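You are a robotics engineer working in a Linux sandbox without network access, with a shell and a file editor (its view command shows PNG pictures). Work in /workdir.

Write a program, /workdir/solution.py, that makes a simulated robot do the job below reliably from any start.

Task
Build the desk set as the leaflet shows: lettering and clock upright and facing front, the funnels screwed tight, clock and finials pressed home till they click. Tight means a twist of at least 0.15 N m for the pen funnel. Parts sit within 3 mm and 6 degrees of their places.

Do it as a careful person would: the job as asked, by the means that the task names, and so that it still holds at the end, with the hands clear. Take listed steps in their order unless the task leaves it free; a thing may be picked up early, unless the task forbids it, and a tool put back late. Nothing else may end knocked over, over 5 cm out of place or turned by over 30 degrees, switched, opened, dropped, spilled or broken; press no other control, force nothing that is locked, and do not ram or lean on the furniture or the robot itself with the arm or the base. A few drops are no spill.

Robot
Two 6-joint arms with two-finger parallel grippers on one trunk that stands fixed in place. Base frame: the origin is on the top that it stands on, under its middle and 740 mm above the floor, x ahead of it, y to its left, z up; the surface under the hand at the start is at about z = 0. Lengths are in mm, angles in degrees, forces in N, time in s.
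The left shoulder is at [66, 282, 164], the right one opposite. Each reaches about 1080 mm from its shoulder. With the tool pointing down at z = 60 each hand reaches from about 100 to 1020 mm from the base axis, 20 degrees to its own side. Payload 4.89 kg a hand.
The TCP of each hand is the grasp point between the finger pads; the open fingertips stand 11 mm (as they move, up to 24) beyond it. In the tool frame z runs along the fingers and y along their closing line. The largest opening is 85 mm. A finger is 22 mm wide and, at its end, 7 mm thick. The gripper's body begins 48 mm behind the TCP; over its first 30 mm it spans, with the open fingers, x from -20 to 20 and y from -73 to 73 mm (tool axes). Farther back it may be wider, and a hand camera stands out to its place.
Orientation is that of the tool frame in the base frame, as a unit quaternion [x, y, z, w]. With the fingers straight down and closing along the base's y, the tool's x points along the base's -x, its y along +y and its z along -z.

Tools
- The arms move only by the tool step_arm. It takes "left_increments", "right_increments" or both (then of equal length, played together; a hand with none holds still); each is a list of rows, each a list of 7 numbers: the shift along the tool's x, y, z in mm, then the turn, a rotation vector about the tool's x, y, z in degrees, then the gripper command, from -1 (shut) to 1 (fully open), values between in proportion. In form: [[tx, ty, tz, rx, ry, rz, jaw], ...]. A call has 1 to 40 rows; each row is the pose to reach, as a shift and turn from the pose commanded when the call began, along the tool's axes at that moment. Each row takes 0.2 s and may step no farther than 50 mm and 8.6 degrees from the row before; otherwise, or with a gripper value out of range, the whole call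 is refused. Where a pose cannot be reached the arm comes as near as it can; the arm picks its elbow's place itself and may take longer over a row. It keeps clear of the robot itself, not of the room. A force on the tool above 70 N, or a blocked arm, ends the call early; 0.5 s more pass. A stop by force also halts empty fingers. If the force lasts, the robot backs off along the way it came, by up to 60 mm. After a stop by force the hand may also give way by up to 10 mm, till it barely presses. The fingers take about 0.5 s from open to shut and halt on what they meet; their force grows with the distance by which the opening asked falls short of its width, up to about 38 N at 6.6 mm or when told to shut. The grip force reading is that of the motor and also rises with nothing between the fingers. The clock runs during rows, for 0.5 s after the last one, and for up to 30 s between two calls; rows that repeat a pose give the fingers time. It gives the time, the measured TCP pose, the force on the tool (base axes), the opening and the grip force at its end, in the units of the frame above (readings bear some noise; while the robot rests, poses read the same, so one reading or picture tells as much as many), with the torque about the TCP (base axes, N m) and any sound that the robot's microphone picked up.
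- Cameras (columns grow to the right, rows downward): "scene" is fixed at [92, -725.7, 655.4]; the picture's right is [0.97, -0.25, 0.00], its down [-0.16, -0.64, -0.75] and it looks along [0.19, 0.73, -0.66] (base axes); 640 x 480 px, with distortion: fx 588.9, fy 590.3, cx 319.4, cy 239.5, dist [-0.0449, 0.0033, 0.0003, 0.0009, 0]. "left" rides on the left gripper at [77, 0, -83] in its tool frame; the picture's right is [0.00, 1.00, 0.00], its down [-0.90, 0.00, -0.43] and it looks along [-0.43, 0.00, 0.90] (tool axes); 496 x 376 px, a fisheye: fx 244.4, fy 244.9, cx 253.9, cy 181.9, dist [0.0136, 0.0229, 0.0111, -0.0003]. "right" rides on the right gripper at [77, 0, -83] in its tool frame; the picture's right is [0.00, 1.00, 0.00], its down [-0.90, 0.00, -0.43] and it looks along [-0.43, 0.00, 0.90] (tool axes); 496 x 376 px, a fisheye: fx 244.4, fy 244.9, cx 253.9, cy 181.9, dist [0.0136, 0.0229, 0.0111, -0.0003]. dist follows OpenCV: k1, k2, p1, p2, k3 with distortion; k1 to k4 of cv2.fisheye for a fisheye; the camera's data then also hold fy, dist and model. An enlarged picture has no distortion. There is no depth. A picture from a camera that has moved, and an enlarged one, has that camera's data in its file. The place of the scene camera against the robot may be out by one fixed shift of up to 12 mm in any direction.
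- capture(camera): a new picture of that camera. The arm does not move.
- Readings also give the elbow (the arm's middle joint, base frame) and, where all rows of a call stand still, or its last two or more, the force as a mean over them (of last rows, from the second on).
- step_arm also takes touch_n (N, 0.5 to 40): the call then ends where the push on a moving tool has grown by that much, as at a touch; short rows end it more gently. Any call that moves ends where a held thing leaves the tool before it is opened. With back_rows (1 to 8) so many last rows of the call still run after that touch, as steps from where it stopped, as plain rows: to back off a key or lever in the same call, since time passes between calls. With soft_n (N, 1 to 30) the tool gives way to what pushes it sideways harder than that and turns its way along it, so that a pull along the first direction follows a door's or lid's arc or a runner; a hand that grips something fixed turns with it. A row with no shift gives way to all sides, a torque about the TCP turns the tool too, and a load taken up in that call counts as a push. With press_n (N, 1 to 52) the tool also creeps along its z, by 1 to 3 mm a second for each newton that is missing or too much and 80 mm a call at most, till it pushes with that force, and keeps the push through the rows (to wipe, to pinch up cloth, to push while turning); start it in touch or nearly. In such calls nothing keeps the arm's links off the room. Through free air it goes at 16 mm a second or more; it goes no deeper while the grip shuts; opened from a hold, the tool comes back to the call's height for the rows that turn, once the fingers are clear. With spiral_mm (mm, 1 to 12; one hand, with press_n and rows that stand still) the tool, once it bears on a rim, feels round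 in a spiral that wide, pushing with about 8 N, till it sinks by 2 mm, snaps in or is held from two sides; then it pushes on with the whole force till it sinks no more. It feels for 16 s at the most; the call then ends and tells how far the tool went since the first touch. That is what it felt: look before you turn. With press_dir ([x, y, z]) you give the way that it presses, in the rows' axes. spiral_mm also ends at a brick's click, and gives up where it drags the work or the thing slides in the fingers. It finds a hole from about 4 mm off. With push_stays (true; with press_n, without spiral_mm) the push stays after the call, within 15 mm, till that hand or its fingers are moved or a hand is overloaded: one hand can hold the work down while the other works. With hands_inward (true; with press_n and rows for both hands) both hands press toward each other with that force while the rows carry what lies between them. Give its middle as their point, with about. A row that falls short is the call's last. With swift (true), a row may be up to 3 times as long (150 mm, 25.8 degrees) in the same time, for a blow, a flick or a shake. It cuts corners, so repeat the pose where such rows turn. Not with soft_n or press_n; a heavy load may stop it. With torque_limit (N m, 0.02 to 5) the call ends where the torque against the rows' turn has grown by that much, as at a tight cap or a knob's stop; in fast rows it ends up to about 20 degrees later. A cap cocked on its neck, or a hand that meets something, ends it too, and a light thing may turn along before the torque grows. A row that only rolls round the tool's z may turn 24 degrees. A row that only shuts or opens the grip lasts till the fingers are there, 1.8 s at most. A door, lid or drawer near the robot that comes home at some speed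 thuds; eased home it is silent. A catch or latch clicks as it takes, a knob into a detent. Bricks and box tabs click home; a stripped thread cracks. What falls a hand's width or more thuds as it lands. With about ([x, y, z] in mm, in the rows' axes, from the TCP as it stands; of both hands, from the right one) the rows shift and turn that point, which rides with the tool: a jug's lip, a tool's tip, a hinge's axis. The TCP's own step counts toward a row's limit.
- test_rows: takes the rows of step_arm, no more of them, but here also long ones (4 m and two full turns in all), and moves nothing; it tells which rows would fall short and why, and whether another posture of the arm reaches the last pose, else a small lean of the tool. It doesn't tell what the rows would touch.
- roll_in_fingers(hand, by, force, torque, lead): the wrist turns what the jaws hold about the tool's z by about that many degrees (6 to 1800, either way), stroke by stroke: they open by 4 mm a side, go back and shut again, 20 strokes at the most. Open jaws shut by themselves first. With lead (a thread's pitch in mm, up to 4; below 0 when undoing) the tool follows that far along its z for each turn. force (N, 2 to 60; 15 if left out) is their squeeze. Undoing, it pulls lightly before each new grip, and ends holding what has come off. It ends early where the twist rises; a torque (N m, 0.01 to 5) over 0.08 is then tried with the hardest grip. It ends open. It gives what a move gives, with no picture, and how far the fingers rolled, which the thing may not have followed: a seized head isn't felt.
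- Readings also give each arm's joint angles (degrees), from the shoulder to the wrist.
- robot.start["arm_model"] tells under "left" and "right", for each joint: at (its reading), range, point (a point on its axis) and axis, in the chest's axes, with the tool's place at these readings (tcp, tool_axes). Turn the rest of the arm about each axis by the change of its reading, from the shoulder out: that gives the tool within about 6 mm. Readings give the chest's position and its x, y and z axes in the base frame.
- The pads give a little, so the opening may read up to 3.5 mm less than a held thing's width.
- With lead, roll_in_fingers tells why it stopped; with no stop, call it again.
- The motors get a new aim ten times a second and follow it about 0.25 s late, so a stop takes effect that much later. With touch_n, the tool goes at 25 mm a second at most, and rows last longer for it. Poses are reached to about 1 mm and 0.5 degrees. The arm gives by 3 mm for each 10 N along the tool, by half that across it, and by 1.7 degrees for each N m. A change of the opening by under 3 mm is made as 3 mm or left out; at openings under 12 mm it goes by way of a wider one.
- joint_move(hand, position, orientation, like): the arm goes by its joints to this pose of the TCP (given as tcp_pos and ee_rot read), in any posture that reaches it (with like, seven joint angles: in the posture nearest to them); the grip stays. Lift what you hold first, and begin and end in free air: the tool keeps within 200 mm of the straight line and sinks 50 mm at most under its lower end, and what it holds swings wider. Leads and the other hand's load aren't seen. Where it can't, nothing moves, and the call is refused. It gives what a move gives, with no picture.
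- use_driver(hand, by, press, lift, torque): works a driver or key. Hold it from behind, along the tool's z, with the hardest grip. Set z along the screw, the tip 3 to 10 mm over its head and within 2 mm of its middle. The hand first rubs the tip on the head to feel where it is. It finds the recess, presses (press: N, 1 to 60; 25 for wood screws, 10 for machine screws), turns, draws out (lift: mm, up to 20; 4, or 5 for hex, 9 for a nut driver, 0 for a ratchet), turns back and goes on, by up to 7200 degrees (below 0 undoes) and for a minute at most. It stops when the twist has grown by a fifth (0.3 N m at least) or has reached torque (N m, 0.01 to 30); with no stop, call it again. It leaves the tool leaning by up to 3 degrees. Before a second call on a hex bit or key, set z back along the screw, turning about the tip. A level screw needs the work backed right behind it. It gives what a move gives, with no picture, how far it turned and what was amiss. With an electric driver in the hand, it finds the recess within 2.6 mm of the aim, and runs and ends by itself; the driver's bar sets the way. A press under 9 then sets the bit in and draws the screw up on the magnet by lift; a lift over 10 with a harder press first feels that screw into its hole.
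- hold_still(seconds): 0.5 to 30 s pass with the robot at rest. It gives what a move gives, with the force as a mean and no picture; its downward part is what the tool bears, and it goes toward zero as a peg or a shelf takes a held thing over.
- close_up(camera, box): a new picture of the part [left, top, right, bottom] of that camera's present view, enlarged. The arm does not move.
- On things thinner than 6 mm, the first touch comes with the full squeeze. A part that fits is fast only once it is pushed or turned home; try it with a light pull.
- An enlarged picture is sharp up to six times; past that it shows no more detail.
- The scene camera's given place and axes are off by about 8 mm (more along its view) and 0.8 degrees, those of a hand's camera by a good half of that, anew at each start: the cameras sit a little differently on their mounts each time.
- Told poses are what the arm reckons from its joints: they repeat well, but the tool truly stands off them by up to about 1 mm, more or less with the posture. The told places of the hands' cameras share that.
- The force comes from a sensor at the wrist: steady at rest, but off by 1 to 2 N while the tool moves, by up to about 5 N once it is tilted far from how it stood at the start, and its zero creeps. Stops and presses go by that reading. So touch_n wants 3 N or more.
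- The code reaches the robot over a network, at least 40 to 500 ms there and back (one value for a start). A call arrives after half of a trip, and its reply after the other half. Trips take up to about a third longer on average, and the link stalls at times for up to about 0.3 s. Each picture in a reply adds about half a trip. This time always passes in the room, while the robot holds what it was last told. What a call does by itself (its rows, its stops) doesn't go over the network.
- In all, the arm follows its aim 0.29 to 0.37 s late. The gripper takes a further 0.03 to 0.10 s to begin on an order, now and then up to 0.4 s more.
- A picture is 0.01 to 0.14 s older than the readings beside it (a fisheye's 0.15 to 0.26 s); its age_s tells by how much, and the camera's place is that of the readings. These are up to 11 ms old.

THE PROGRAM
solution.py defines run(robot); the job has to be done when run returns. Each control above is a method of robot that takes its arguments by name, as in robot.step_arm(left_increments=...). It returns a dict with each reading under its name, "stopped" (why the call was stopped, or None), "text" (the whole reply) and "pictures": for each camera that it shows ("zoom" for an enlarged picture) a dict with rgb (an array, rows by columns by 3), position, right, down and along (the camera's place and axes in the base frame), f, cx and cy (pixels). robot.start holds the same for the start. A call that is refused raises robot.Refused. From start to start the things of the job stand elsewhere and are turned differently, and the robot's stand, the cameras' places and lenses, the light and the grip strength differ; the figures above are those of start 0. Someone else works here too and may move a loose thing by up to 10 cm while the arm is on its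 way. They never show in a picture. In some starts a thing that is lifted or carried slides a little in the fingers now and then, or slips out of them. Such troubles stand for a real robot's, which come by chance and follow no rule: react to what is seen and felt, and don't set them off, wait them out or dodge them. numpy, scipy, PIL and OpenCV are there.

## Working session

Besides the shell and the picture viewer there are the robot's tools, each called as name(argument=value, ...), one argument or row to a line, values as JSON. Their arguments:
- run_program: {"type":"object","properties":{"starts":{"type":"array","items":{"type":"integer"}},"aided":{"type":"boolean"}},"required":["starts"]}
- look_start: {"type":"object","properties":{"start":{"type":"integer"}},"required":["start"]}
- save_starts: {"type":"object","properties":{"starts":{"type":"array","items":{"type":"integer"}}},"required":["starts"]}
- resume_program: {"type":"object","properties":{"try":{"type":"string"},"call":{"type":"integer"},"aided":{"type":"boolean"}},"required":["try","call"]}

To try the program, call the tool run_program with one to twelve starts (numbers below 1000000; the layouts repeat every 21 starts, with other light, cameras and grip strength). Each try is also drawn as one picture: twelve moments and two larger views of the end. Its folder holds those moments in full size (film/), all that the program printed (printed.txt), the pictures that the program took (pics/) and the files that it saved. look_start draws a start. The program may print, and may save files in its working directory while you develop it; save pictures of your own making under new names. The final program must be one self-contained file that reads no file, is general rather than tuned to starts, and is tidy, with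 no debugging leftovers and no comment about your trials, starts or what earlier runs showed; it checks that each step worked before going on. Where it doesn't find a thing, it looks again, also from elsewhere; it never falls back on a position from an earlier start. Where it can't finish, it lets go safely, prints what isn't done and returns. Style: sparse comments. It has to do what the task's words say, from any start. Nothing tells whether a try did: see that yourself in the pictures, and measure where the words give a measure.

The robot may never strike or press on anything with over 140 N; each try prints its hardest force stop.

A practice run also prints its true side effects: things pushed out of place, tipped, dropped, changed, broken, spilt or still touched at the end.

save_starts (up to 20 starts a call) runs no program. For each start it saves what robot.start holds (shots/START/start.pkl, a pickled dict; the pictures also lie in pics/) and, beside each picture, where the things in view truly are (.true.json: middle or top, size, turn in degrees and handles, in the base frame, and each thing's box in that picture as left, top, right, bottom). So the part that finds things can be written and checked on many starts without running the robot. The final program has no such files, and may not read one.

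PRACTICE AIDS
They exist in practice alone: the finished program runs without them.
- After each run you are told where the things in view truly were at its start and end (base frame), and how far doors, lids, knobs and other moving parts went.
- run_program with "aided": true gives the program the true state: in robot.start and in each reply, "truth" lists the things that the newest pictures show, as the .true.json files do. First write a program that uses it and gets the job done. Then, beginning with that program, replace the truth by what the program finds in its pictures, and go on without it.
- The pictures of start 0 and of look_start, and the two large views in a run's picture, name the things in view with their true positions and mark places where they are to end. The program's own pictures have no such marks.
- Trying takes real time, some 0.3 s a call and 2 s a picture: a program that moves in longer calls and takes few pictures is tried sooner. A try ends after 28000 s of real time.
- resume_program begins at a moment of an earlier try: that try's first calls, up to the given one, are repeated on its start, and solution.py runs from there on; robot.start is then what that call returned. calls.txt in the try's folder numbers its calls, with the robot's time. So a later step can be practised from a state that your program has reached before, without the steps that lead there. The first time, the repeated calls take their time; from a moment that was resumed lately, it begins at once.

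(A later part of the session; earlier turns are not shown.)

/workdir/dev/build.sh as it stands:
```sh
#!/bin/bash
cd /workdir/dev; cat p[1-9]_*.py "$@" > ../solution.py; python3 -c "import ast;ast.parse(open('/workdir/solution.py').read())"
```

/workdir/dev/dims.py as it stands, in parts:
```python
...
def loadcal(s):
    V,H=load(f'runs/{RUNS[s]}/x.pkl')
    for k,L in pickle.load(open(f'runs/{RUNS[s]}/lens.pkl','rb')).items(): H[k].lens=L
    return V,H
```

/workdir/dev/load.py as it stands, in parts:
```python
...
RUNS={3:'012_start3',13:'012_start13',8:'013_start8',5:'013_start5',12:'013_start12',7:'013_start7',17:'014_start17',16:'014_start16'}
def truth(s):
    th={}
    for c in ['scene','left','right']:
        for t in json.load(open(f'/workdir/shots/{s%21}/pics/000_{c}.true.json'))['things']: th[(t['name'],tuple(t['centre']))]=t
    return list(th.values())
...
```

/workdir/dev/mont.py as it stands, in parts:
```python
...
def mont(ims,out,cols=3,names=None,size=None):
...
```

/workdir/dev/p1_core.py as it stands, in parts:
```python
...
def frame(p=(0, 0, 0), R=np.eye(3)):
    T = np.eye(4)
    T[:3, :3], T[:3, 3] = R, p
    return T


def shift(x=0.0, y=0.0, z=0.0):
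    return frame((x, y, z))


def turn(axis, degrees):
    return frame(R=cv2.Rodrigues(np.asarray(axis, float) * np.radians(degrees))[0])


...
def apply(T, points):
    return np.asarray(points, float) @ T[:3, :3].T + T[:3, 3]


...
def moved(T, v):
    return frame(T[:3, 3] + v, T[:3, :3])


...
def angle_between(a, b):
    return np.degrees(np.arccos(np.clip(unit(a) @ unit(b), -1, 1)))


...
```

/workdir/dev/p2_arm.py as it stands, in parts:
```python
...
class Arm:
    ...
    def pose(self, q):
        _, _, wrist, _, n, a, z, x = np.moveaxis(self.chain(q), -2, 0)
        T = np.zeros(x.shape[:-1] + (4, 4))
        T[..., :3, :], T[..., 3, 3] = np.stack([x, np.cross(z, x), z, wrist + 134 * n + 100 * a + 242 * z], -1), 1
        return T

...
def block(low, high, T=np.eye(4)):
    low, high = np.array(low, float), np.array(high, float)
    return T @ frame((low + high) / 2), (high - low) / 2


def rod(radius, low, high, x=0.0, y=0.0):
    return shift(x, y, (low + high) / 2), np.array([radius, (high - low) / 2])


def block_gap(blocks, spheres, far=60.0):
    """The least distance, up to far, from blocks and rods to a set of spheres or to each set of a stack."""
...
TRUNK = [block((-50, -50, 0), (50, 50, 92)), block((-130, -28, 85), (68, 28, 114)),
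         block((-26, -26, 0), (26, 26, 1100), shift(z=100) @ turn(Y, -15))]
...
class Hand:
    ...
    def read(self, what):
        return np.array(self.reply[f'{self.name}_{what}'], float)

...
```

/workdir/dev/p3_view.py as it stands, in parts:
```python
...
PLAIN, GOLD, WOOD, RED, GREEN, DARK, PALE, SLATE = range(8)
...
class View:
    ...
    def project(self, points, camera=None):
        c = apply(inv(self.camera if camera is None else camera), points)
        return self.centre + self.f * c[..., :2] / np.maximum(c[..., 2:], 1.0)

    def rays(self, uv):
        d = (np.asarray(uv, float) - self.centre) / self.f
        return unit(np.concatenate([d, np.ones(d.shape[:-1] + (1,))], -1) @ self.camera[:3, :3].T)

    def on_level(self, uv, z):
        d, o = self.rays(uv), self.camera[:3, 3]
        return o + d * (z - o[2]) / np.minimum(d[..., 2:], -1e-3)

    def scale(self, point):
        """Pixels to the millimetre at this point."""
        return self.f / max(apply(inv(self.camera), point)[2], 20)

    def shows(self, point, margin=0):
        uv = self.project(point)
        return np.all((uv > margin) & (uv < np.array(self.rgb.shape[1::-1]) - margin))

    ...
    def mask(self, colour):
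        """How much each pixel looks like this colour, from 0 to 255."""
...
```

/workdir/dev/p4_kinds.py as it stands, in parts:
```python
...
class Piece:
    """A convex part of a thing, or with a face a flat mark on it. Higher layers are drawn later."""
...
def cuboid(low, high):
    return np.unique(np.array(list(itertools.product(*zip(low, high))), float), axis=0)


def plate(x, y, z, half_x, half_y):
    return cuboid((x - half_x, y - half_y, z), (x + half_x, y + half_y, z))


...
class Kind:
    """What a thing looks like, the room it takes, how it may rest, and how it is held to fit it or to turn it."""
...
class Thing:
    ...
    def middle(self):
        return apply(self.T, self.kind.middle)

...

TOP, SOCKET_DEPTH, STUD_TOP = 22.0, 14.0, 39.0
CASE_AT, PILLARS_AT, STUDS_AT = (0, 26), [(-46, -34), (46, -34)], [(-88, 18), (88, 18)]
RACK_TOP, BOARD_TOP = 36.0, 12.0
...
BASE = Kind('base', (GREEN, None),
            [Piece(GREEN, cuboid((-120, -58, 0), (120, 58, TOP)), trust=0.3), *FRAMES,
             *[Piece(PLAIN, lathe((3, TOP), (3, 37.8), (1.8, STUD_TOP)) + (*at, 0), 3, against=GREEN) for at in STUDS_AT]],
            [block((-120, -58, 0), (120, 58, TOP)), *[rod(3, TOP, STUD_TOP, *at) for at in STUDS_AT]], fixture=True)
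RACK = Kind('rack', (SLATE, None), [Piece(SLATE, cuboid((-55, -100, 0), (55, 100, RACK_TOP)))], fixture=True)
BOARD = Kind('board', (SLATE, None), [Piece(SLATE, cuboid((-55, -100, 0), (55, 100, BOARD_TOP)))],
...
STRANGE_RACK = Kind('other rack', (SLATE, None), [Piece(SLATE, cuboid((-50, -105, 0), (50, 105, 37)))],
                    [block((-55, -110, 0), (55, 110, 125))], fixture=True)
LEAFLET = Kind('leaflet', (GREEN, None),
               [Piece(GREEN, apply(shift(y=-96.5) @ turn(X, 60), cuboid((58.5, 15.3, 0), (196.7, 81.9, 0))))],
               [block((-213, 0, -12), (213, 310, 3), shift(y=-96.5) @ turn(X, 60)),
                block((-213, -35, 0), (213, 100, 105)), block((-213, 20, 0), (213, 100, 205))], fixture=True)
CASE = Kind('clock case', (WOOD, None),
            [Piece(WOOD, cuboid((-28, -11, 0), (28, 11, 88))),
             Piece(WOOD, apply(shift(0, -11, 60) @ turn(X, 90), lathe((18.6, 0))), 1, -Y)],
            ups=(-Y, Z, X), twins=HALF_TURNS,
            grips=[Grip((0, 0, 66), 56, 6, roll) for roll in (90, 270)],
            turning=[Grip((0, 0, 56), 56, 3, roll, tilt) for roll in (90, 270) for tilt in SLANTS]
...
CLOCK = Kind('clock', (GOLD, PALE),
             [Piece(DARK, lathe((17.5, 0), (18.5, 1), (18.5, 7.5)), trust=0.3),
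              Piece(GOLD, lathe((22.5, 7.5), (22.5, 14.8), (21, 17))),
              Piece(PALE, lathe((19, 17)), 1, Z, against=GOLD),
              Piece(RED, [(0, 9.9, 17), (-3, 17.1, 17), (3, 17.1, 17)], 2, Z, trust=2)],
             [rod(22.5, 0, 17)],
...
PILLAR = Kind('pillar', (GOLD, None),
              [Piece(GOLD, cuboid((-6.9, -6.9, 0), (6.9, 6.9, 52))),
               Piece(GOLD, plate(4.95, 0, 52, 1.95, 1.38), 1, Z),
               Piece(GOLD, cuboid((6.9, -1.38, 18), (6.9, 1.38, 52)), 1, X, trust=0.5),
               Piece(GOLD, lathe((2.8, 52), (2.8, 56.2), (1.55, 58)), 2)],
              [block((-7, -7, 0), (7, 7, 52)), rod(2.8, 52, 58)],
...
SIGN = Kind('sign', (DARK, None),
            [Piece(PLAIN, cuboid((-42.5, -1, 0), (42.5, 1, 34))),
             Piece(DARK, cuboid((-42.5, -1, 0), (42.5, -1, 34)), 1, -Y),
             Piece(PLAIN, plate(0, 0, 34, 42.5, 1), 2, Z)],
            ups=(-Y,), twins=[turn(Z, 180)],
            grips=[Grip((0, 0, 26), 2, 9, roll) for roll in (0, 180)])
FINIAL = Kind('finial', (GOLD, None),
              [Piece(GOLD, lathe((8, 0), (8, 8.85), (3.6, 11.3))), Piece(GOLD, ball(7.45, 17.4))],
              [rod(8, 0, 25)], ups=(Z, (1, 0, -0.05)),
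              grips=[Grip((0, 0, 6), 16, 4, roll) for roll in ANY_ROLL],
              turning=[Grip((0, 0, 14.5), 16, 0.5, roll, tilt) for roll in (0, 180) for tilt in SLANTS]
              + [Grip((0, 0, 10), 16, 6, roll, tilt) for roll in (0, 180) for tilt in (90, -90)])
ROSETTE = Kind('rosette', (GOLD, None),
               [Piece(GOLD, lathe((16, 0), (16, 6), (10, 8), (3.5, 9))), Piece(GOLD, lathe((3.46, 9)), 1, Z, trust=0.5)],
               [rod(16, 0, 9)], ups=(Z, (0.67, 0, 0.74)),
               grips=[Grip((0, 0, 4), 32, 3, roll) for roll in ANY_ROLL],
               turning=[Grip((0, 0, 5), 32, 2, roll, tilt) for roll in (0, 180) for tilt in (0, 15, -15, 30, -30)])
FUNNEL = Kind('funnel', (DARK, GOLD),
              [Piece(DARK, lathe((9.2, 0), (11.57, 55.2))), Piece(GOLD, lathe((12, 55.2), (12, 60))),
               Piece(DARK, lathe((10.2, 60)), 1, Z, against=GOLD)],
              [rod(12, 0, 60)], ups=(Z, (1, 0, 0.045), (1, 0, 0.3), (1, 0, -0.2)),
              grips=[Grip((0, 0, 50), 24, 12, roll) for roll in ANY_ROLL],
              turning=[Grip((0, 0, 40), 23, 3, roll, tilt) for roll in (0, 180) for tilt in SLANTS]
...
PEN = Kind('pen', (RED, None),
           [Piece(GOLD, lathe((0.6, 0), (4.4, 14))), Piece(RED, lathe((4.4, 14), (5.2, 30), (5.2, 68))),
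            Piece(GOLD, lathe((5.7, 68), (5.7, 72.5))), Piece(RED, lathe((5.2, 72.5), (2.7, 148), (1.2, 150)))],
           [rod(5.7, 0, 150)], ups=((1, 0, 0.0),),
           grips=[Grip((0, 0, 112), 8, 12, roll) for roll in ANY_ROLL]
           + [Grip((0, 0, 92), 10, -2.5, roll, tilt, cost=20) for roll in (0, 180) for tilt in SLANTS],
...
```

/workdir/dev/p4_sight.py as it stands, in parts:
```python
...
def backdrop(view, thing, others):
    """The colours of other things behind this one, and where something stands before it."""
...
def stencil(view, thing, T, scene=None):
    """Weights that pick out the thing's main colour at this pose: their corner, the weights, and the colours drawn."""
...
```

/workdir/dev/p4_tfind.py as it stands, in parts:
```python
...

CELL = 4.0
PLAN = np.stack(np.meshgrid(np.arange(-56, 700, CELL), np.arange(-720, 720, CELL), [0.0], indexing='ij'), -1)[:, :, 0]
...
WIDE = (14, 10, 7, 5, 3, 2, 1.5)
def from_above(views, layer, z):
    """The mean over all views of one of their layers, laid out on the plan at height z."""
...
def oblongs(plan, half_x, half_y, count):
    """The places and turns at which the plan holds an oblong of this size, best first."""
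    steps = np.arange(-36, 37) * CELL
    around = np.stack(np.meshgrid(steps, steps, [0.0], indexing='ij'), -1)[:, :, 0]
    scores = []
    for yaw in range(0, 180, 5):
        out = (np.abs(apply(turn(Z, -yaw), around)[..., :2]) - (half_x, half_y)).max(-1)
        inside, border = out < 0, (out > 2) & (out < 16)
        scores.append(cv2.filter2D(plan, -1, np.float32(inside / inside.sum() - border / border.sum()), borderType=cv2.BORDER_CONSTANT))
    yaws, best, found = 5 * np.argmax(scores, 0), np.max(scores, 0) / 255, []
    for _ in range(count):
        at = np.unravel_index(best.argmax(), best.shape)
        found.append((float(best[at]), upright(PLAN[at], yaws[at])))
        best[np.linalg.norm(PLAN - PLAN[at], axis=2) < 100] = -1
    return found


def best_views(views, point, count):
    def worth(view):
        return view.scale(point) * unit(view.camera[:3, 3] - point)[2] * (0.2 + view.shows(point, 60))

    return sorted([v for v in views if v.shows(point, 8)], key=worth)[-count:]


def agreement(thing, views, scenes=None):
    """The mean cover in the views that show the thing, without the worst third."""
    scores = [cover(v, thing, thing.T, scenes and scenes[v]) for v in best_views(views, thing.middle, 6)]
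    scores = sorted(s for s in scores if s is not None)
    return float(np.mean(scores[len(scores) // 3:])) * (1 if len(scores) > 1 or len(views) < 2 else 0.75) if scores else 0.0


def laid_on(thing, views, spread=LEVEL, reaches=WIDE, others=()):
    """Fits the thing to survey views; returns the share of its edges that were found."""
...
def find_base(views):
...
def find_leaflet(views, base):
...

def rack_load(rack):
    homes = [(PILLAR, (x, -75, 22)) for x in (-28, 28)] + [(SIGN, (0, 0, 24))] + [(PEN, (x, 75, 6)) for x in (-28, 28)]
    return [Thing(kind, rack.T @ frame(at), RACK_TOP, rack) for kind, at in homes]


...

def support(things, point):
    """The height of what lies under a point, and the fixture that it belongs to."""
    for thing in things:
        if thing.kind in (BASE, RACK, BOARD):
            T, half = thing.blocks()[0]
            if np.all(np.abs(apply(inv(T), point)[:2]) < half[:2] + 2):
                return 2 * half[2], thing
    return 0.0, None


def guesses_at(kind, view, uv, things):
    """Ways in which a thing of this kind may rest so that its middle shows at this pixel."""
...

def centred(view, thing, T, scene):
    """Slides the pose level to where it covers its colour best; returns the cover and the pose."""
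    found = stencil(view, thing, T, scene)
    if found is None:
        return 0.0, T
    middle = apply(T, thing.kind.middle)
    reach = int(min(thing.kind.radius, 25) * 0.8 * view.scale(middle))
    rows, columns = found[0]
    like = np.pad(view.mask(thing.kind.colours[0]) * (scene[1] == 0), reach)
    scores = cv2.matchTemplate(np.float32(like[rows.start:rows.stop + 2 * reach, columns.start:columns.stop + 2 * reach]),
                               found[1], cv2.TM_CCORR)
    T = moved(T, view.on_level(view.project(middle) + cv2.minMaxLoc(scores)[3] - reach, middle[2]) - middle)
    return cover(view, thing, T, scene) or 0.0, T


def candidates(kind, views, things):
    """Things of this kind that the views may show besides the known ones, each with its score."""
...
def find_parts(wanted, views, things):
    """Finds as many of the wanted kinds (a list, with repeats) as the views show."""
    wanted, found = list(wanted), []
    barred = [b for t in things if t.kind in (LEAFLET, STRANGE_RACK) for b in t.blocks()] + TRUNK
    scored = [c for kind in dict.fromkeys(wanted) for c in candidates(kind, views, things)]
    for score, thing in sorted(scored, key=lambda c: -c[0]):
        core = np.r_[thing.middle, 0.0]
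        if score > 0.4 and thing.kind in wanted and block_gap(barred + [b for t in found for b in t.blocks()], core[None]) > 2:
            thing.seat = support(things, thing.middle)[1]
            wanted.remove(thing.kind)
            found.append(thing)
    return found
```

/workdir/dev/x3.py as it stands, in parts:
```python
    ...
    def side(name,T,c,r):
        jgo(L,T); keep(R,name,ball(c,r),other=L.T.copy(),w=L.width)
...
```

View /workdir/pics/a.png

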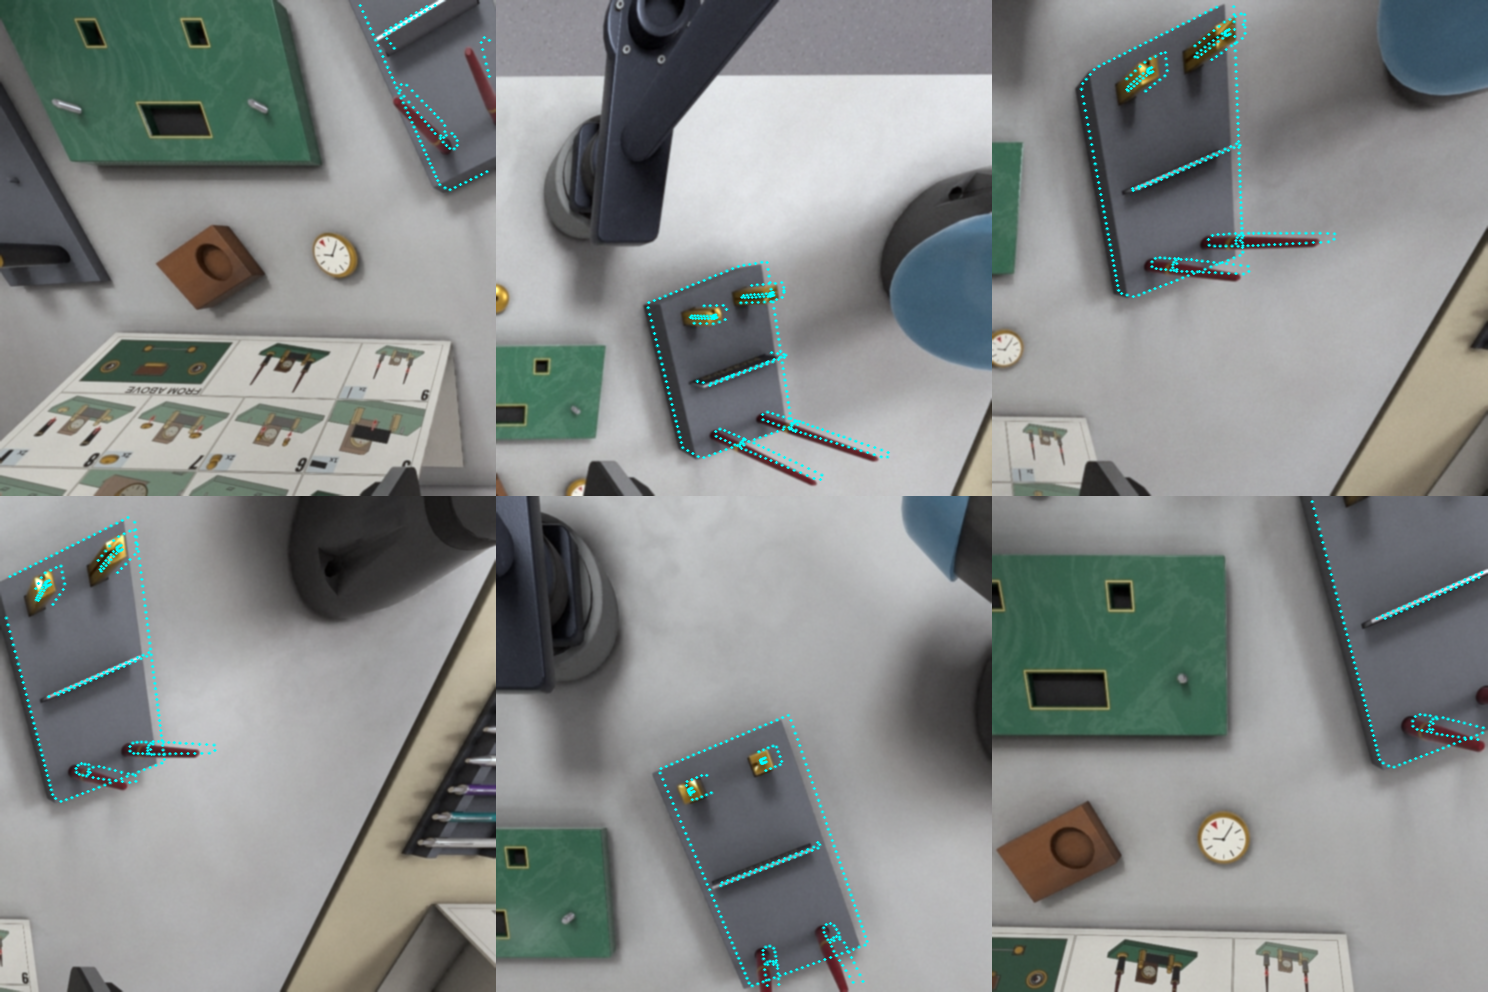

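```bash
cd /workdir && python3 - <<'E'
p='dev/p4_kinds.py'; s=open(p).read()
a=s.index("RACK = Kind("); b=s.index("LEAFLET = Kind(")
s=s[:a]+'''RACK = Kind('rack', (SLATE, None), slab(55, 100, RACK_TOP), fixture=True)
BOARD = Kind('board', (SLATE, None), slab(55, 100, BOARD_TOP),
             [block((-55, -100, 0), (55, 100, BOARD_TOP)), *[rod(2.5, 0, 22, x, y) for x in (-28, 28) for y in (-70, 0, 70)]],
             fixture=True)
NEXT_DOOR = Kind("neighbour's work", (SLATE, None), slab(105, 50, 37),
                 [block((-120, -55, 0), (120, 70, 125)), block((-130, 55, 0), (200, 600, 170)),
                  block((-25, -45, 0), (310, 600, 12), shift(150) @ turn(Y, -60)), block((230, -45, 0), (400, 600, 200))],
                 fixture=True)
'''+s[b:]
s=s.replace('''TOP, SOCKET_DEPTH''','''def slab(half_x, half_y, top):
    return [Piece(SLATE, cuboid((-half_x, -half_y, 0), (half_x, half_y, top)), trust=0.5),
            Piece(SLATE, plate(0, 0, top, half_x, half_y), 1, Z)]


TOP, SOCKET_DEPTH''')
open(p,'w').write(s)
p='dev/p4_tfind.py'; s=open(p).read()
a=s.index("def rack_load"); b=s.index("def support")
s=s[:a]+'''def rack_load(rack, views):
    """The parts that stand in the rack's holes, each with its score."""
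    homes = [(PILLAR, (x, -75, 22)) for x in (-28, 28)] + [(PEN, (x, 75, 6)) for x in (-28, 28)]
    load = [Thing(kind, rack.T @ frame(at), RACK_TOP, rack) for kind, at in homes]
    for thing in load:
        lean = 3 if thing.kind is PEN else 0.3
        laid_on(thing, views, (5, 5, 0.3, lean, lean, 0.3), WIDE[1:])
    return [(agreement(thing, views), thing) for thing in load]


def find_stands(views):
    """The rack with its load, the board and the neighbours' racks: all are slate blocks of much the same size."""
    stands, found = [], []
    for score, T in oblongs(from_above(views, lambda v: v.mask(SLATE), 24), 55, 100, 6):
        if score > 0.27 and np.linalg.norm(T[:3, 3]) > 90:
            rack, board = Thing(RACK, T), Thing(BOARD, T)
            shares = [laid_on(stand, views) * score for stand in (rack, board)]
            loads = [rack_load(Thing(RACK, rack.T @ turn(Z, a)), views) for a in (0, 180)]
            load = max(loads, key=lambda scored: sum(s for s, _ in scored))
            stands.append(dict(T=T, rack=np.mean([s for s, _ in load]), load=load, board=shares[1], thing=board))
    stands.sort(key=lambda stand: stand['rack'])
    if stands and stands[-1]['rack'] > 0.3:
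        load = stands.pop()['load']
        rack = load[0][1].seat
        found += [rack, Thing(SIGN, rack.T @ shift(z=24), RACK_TOP, rack)] + [thing for score, thing in load if score > 0.3]
    stands.sort(key=lambda stand: stand['board'])
    if stands and stands[-1]['board'] > 0.3:
        found.append(stands.pop()['thing'])
    for x, y, _ in (stand['T'][:3, 3] for stand in stands):
        found.append(Thing(NEXT_DOOR, shift(x, y) @ turn(X, 180 * (y < 0)) @ np.diag([1, 1, np.sign(y), 1])))
    return found


'''+s[b:]
s=s.replace("(LEAFLET, STRANGE_RACK)","(LEAFLET, NEXT_DOOR)")
s=s.replace("shift(x, y) @ turn(X, 180 * (y < 0)) @ np.diag([1, 1, np.sign(y), 1])","shift(x, y) @ np.diag([1, np.sign(y), 1, 1])")
open(p,'w').write(s)
E
dev/build.sh; cat > dev/tfind.py <<'E'
from dims import *
NAMES={'marble base':BASE,'desk set leaflet':LEAFLET,'engraved sign':SIGN,'trim board':BOARD,'desk set rack':RACK,'brass rosette':ROSETTE,'desk pen':PEN,'slotted pillar':PILLAR,'clock case':CASE,'pen funnel':FUNNEL,'ball finial':FINIAL,'clock insert':CLOCK}
def compare(things,tr):
    o=[]
    for t in things:
        c=[x for x in tr if NAMES.get(x['name']) is t.kind]
        if t.kind.fixture: continue
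        if not c: o.append(f'{t.kind.name} {t.middle.round()} ?'); continue
        x=min(c,key=lambda x:np.linalg.norm(x['centre']-t.middle)); d=np.linalg.norm(x['centre']-t.middle)
        tilt=angle_between(t.T[:3,2],Z)
        o.append(f'{t.kind.name} {d:.1f}'+(f' t{tilt:.0f}/{x["tilt"]}' if t.kind is not CASE and abs(tilt-x['tilt'])>4 else '')+(' !!!%s'%t.middle.round() if d>5 else ''))
    return '; '.join(o)
if __name__=='__main__':
  for s in map(int,sys.argv[1:]) if sys.argv[1:] else RUNS:
    V,H=loadcal(s); views=[v for k,v in V.items() if k[0]=='s']
    t0=time.time(); base=find_base(views); things=[base,find_leaflet(views,base)]+find_stands(views); t1=time.time()
    parts=find_parts([CASE,CLOCK]+[FINIAL,ROSETTE,FUNNEL]*2,views,things); t2=time.time()
    print(s,'%.1f %.1f'%(t1-t0,t2-t1),len(parts),[(t.kind.name[:5],*t.T[:2,3].round().astype(int).tolist()) for t in things if t.kind in(BOARD,RACK,NEXT_DOOR)],'\n   ',compare(things+parts,truth(s)))
E
./py dev/tfind.py
```

```text
3 2.9 20.9 8 [('rack', 272, 221), ('board', 313, -235), ('neigh', 392, -516), ('neigh', 324, 664), ('neigh', 300, -476)] 
    sign 2.3; pillar 2.1; pillar 4.3; pen 2.4; pen 2.1; clock case 2.1; rosette 2.7; rosette 1.3; finial 2.1; finial 2.1 t85/95; funnel 1.1; funnel 0.7; clock 2.2
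13 2.6 19.2 8 [('rack', 327, 218), ('board', 303, -231), ('neigh', 320, 664), ('neigh', 316, -472)] 
    sign 1.5; pillar 1.2; pillar 2.2; pen 1.5; pen 1.3; rosette 1.6; clock case 0.6; rosette 1.2; finial 3.2; finial 4.0; funnel 2.0; clock [ 81. 121.   9.] ?; funnel 2.1
8 2.5 21.2 8 [('rack', 328, 191), ('board', 359, -305), ('neigh', 312, -516), ('neigh', 324, 648)] 
    sign 1.2; pillar 0.7; pillar 1.4; pen 1.0; pen 1.7; rosette 1.8; clock case 4.7; rosette 1.5; finial 2.3; finial 2.8; funnel 1.4; clock 0.9; funnel 1.5
5 2.5 26.2 7 [('rack', 272, 157), ('board', 243, -332), ('neigh', 268, -520), ('neigh', 272, 648)] 
    sign 1.4; pillar 1.2; pillar 1.6; pen 2.7; pen 1.7; clock case 1.3; rosette 1.0; rosette 0.5; finial 2.0; funnel 1.6; finial 1.8 t88/93; funnel 2.0
12 2.4 22.8 8 [('rack', 171, 182), ('board', 263, -283), ('neigh', 272, -520), ('neigh', 272, 648)] 
    sign 1.0; pillar 0.6; pillar 1.5; pen 1.2; pen 1.3; clock case 1.6; rosette 1.5; finial 1.4; finial 2.2; funnel 3.6; rosette 1.2 t17/0; funnel 0.8; clock 1.7
7 2.4 23.4 8 [('rack', 195, 165), ('board', 301, -313), ('neigh', 264, -524), ('neigh', 272, 648)] 
    sign 0.6; pillar 0.5; pillar 0.6; pen 1.3; pen 0.6; clock case 1.7; rosette 1.2; rosette 2.7; funnel 1.1; finial 2.1; finial 2.2 t88/93; clock 1.5; funnel 1.4
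17 2.7 20.0 8 [('rack', 322, 128), ('board', 369, -340), ('neigh', 392, -612), ('neigh', 320, 596), ('neigh', 300, -572)] 
    sign 2.8; pillar 2.4; pillar 2.3; pen 2.4; pen 2.2; rosette 1.3; finial 3.2; clock case 1.8; rosette 1.3; finial 3.8 t87/93; funnel 1.5; funnel 2.6; clock 0.4
16 2.5 18.4 8 [('rack', 324, 419), ('board', 345, -19), ('neigh', 316, -692), ('neigh', 316, -292)] 
    sign 1.3; pillar 1.1; pillar 0.9; pen 1.2; pen 1.5; clock case 0.8; rosette 1.5; finial 1.3; rosette 1.7; finial 1.4; funnel 1.6; clock 1.4; funnel 1.6
```

```bash
cd /workdir && sed -i 's/        best\[np.linalg.norm(PLAN - PLAN\[at\], axis=2) < 100\] = -1/        best[(np.abs(apply(inv(found[-1][1]), PLAN)[..., :2]) < (half_x + 45, half_y + 45)).all(-1)] = -1/' dev/p4_tfind.py && dev/build.sh && cat > /tmp/a.py <<'E'
from tfind import *
import cProfile,pstats
V,H=loadcal(5); views=[v for k,v in V.items() if k[0]=='s']
base=find_base(views); things=[base,find_leaflet(views,base)]+find_stands(views)
cProfile.run('parts=find_parts([CASE,CLOCK]+[FINIAL,ROSETTE,FUNNEL]*2,views,things)','/tmp/prof')
pstats.Stats('/tmp/prof').sort_stats('cumtime').print_stats(14)
for k in (CLOCK,FUNNEL,FINIAL,ROSETTE,CASE): print(k.name,[(round(s,2),t.middle.round().astype(int).tolist()) for s,t in sorted(candidates(k,views,things),key=lambda c:-c[0])[:9]])
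mont([v.rgb for v in best_views(views,np.array([182,301,9]),4)],'pics/a.png',cols=4,size=330)
E
./py /tmp/a.py | cut -c1-250 | grep -v '^$'
```

```text
Fri Dec 25 16:00:25 2026    /tmp/prof
         14775299 function calls (14744619 primitive calls) in 31.263 seconds
   Ordered by: cumulative time
   List reduced from 242 to 14 due to restriction <14>
   ncalls  tottime  percall  cumtime  percall filename:lineno(function)
        1    0.000    0.000   31.263   31.263 {built-in method builtins.exec}
        1    0.000    0.000   31.263   31.263 <string>:1(<module>)
        1    0.001    0.001   31.263   31.263 /workdir/solution.py:965(find_parts)
        5    0.034    0.007   31.258    6.252 /workdir/solution.py:938(candidates)
59097/28417    0.118    0.000   23.675    0.001 {built-in method builtins.sorted}
    15968    0.044    0.000   23.222    0.001 /workdir/solution.py:955(<genexpr>)
    15354    1.006    0.000   21.043    0.001 /workdir/solution.py:923(centred)
    36310    2.300    0.000   12.218    0.000 /workdir/solution.py:712(stencil)
    20956    0.261    0.000    7.828    0.000 /workdir/solution.py:737(cover)
    40821    1.299    0.000    6.716    0.000 /workdir/solution.py:583(sketch)
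    15326    6.403    0.000    6.403    0.000 {matchTemplate}
      132    0.001    0.000    4.719    0.036 /workdir/solution.py:838(laid_on)
      132    0.250    0.002    4.647    0.035 /workdir/solution.py:669(fit)
   161121    0.985    0.000    2.858    0.000 /workdir/solution.py:334(project)
clock [(0.39, [181, 300, 9]), (0.39, [181, 300, 9]), (0.38, [181, 300, 9]), (0.38, [181, 300, 9])]
funnel [(0.62, [303, -288, 43]), (0.62, [303, -288, 43]), (0.62, [303, -288, 43]), (0.61, [303, -288, 43]), (0.61, [303, -288, 43]), (0.51, [319, -341, 43]), (0.51, [319, -341, 43]), (0.5, [319, -342, 43]), (0.5, [319, -340, 44])]
finial [(0.7, [169, -329, 24]), (0.7, [169, -329, 24]), (0.61, [170, -384, 19]), (0.55, [168, -332, 20]), (0.53, [168, -334, 19]), (0.5, [172, -387, 22]), (0.47, [172, -385, 23]), (0.46, [173, -386, 20]), (0.45, [611, 946, 6])]
rosette [(0.84, [81, -108, 5]), (0.82, [-26, -202, 5]), (0.74, [81, -108, 6]), (0.63, [83, -106, 10]), (0.61, [-24, -201, 10]), (0.55, [170, -383, 23]), (0.53, [80, -106, 8]), (0.49, [170, -386, 22]), (0.46, [168, -392, 14])]
clock case [(0.86, [362, -32, 10]), (0.86, [362, -32, 10]), (0.86, [362, -32, 10]), (0.85, [362, -32, 10]), (0.41, [359, -29, 11]), (0.4, [360, -28, 9])]
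```

View /workdir/pics/a.png

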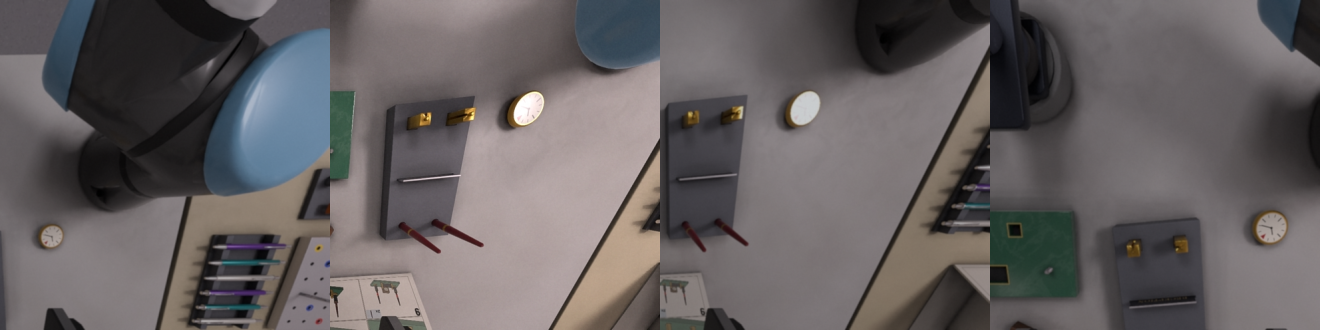

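```bash
cd /workdir && python3 - <<'E'
p='dev/p4_tfind.py'; s=open(p).read()
a=s.index("def centred"); 
s=s[:a]+'''def centred(view, like, thing, T, scene):
    """Slides the pose level to where it covers its colour best; returns the cover and the pose."""
    found = stencil(view, thing, T, scene)
    if found is None:
        return 0.0, T
    middle = apply(T, thing.kind.middle)
    reach = int(min(min(thing.kind.radius, 20) * 0.6 * view.scale(middle), MARGIN))
    window = tuple(slice(side.start + MARGIN - reach, side.stop + MARGIN + reach) for side in found[0])
    _, score, _, best = cv2.minMaxLoc(cv2.matchTemplate(like[window], found[1], cv2.TM_CCORR))
    return score, moved(T, view.on_level(view.project(middle) + best - reach, middle[2]) - middle)


def barred(things, point):
    """Whether no part of the set can be at this point."""
    blocks = [b for t in things if t.kind in (LEAFLET, NEXT_DOOR) for b in t.blocks()] + TRUNK
    inside = np.all((point > PLAN[0, 0] - 10)[:2] & (point < PLAN[-1, -1])[:2])
    return not inside or block_gap(blocks, np.r_[point, 0.0][None]) < 2


def candidates(kind, views, things):
    """Things of this kind that the views may show besides the known ones, each with its score."""
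    scenes = {view: backdrop(view, None, things) for view in views}
    likes = {view: view.mask(kind.colours[0]) * (scenes[view][1] == 0) for view in views}
    size = np.prod(np.sort(kind.high - kind.low)[1:])
    patches = []
    for view in views:
        like = cv2.morphologyEx(np.uint8(likes[view] > 110), cv2.MORPH_CLOSE, np.ones((3, 3)))
        _, _, stats, centres = cv2.connectedComponentsWithStats(like)
        for (*_, area), uv in zip(stats[1:], centres[1:]):
            point, steep = view.on_level(uv, 15), -view.rays(uv)[2]
            if steep > 0.5 and 0.08 < area / view.scale(point) ** 2 / size < 3 and not barred(things, point):
                patches.append((steep * view.scale(point) * (0.3 + view.shows(point, 30)), view, uv))
    found, probe = [], Thing(kind, np.eye(4))
    for _, view, uv in sorted(patches, key=lambda p: -p[0]):
        if sum(np.linalg.norm(view.project(t.middle) - uv) < 0.4 * kind.radius * view.scale(t.middle) for _, t in found) > 2:
            continue
        like = np.pad(np.float32(likes[view]), MARGIN)
        tried = sorted((centred(view, like, probe, T, scenes[view]) for T in guesses_at(kind, view, uv, things)), key=lambda g: -g[0])
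        scored = [(agreement(t, views, scenes), t) for t in (Thing(kind, T) for score, T in tried[:8] if score > 0.3)]
        for score, thing in sorted(scored, key=lambda s: -s[0])[:2]:
            if score > 0.2:
                flat = np.abs(thing.T[2, :3]).max() > 0.9999
                share = laid_on(thing, views, (4, 4, 1, 1, 1, 10) if flat else (4, 4, 3, 8, 8, 10), (4, 3, 2, 1.5, 1), things)
                found.append((agreement(thing, views, scenes) * (0.5 + 0.5 * share), thing))
    return found


def find_parts(wanted, views, things):
    """Finds as many of the wanted kinds (a list, with repeats) as the views show."""
    wanted, found = list(wanted), []
    scored = [c for kind in dict.fromkeys(wanted) for c in candidates(kind, views, things)]
    for score, thing in sorted(scored, key=lambda c: -c[0]):
        taken = block_gap([b for t in found for b in t.blocks()], np.r_[thing.middle, 0.0][None]) < 3
        if score > 0.3 and thing.kind in wanted and not taken and not barred(things, thing.middle):
            thing.seat = support(things, thing.middle)[1]
            wanted.remove(thing.kind)
            found.append(thing)
    return found
'''
s=s.replace("CELL = 4.0","CELL, MARGIN = 4.0, 50")
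open(p,'w').write(s)
E
dev/build.sh; ./py dev/tfind.py
```

```text
3 2.7 13.7 8 [('rack', 272, 221), ('board', 313, -235), ('neigh', 324, 664), ('neigh', 300, -476)] 
    sign 2.3; pillar 2.1; pillar 4.3; pen 2.4; pen 2.1; clock case 1.8; rosette 1.4; rosette 2.2; finial 1.9; finial 2.1 t85/95; funnel 1.1; funnel 0.9; clock 2.0
13 2.6 12.8 8 [('rack', 327, 218), ('board', 303, -231), ('neigh', 320, 664), ('neigh', 316, -472)] 
    sign 1.5; pillar 1.2; pillar 2.2; pen 1.5; pen 1.3; rosette 1.2; clock case 0.6; rosette 1.5; finial 2.3; finial 4.0; funnel 1.4; clock [ 81. 121.   9.] ?; funnel 8.4 !!![ 390. -250.   29.]
8 2.5 13.7 8 [('rack', 328, 191), ('board', 359, -305), ('neigh', 312, -516), ('neigh', 324, 648)] 
    sign 1.2; pillar 0.7; pillar 1.4; pen 1.0; pen 1.7; clock case 1.9; rosette 1.7; finial 2.2; rosette 1.1; finial 2.4; funnel 1.2; clock 0.8; funnel 1.3
5 2.5 15.6 8 [('rack', 272, 157), ('board', 243, -332), ('neigh', 268, -520), ('neigh', 272, 648)] 
    sign 1.4; pillar 1.2; pillar 1.6; pen 2.7; pen 1.7; clock case 1.3; rosette 1.0; rosette 0.6; finial 1.8; finial 1.9 t88/93; funnel 1.6; funnel 1.8; clock 1.6
12 2.4 14.7 8 [('rack', 171, 182), ('board', 263, -283), ('neigh', 272, -520), ('neigh', 272, 648)] 
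    sign 1.0; pillar 0.6; pillar 1.5; pen 1.2; pen 1.3; clock case 1.1; rosette 1.6; finial 1.7; finial 1.3; funnel 0.7; rosette 1.1 t24/0; funnel 0.8; clock 1.7
7 2.5 15.6 8 [('rack', 195, 165), ('board', 301, -313), ('neigh', 264, -524), ('neigh', 272, 648)] 
    sign 0.6; pillar 0.5; pillar 0.6; pen 1.3; pen 0.6; clock case 1.3; rosette 1.1; rosette 1.9; finial 1.7; funnel 1.0; finial 2.1 t88/93; clock 1.3; funnel 1.2
17 2.7 14.2 8 [('rack', 322, 128), ('board', 369, -340), ('neigh', 320, 596), ('neigh', 300, -572)] 
    sign 2.8; pillar 2.4; pillar 2.3; pen 2.4; pen 2.2; rosette 1.1; finial 3.2; clock case 1.8; rosette 1.1; finial 3.7 t87/93; funnel 1.4; funnel 2.0; clock 0.3
16 2.5 12.0 8 [('rack', 324, 419), ('board', 345, -19), ('neigh', 316, -692), ('neigh', 316, -292)] 
    sign 1.3; pillar 1.1; pillar 0.9; pen 1.2; pen 1.5; clock case 0.7; rosette 1.4; finial 1.3; rosette 1.4; finial 1.0; funnel 1.4; clock 1.0; funnel 1.7
```

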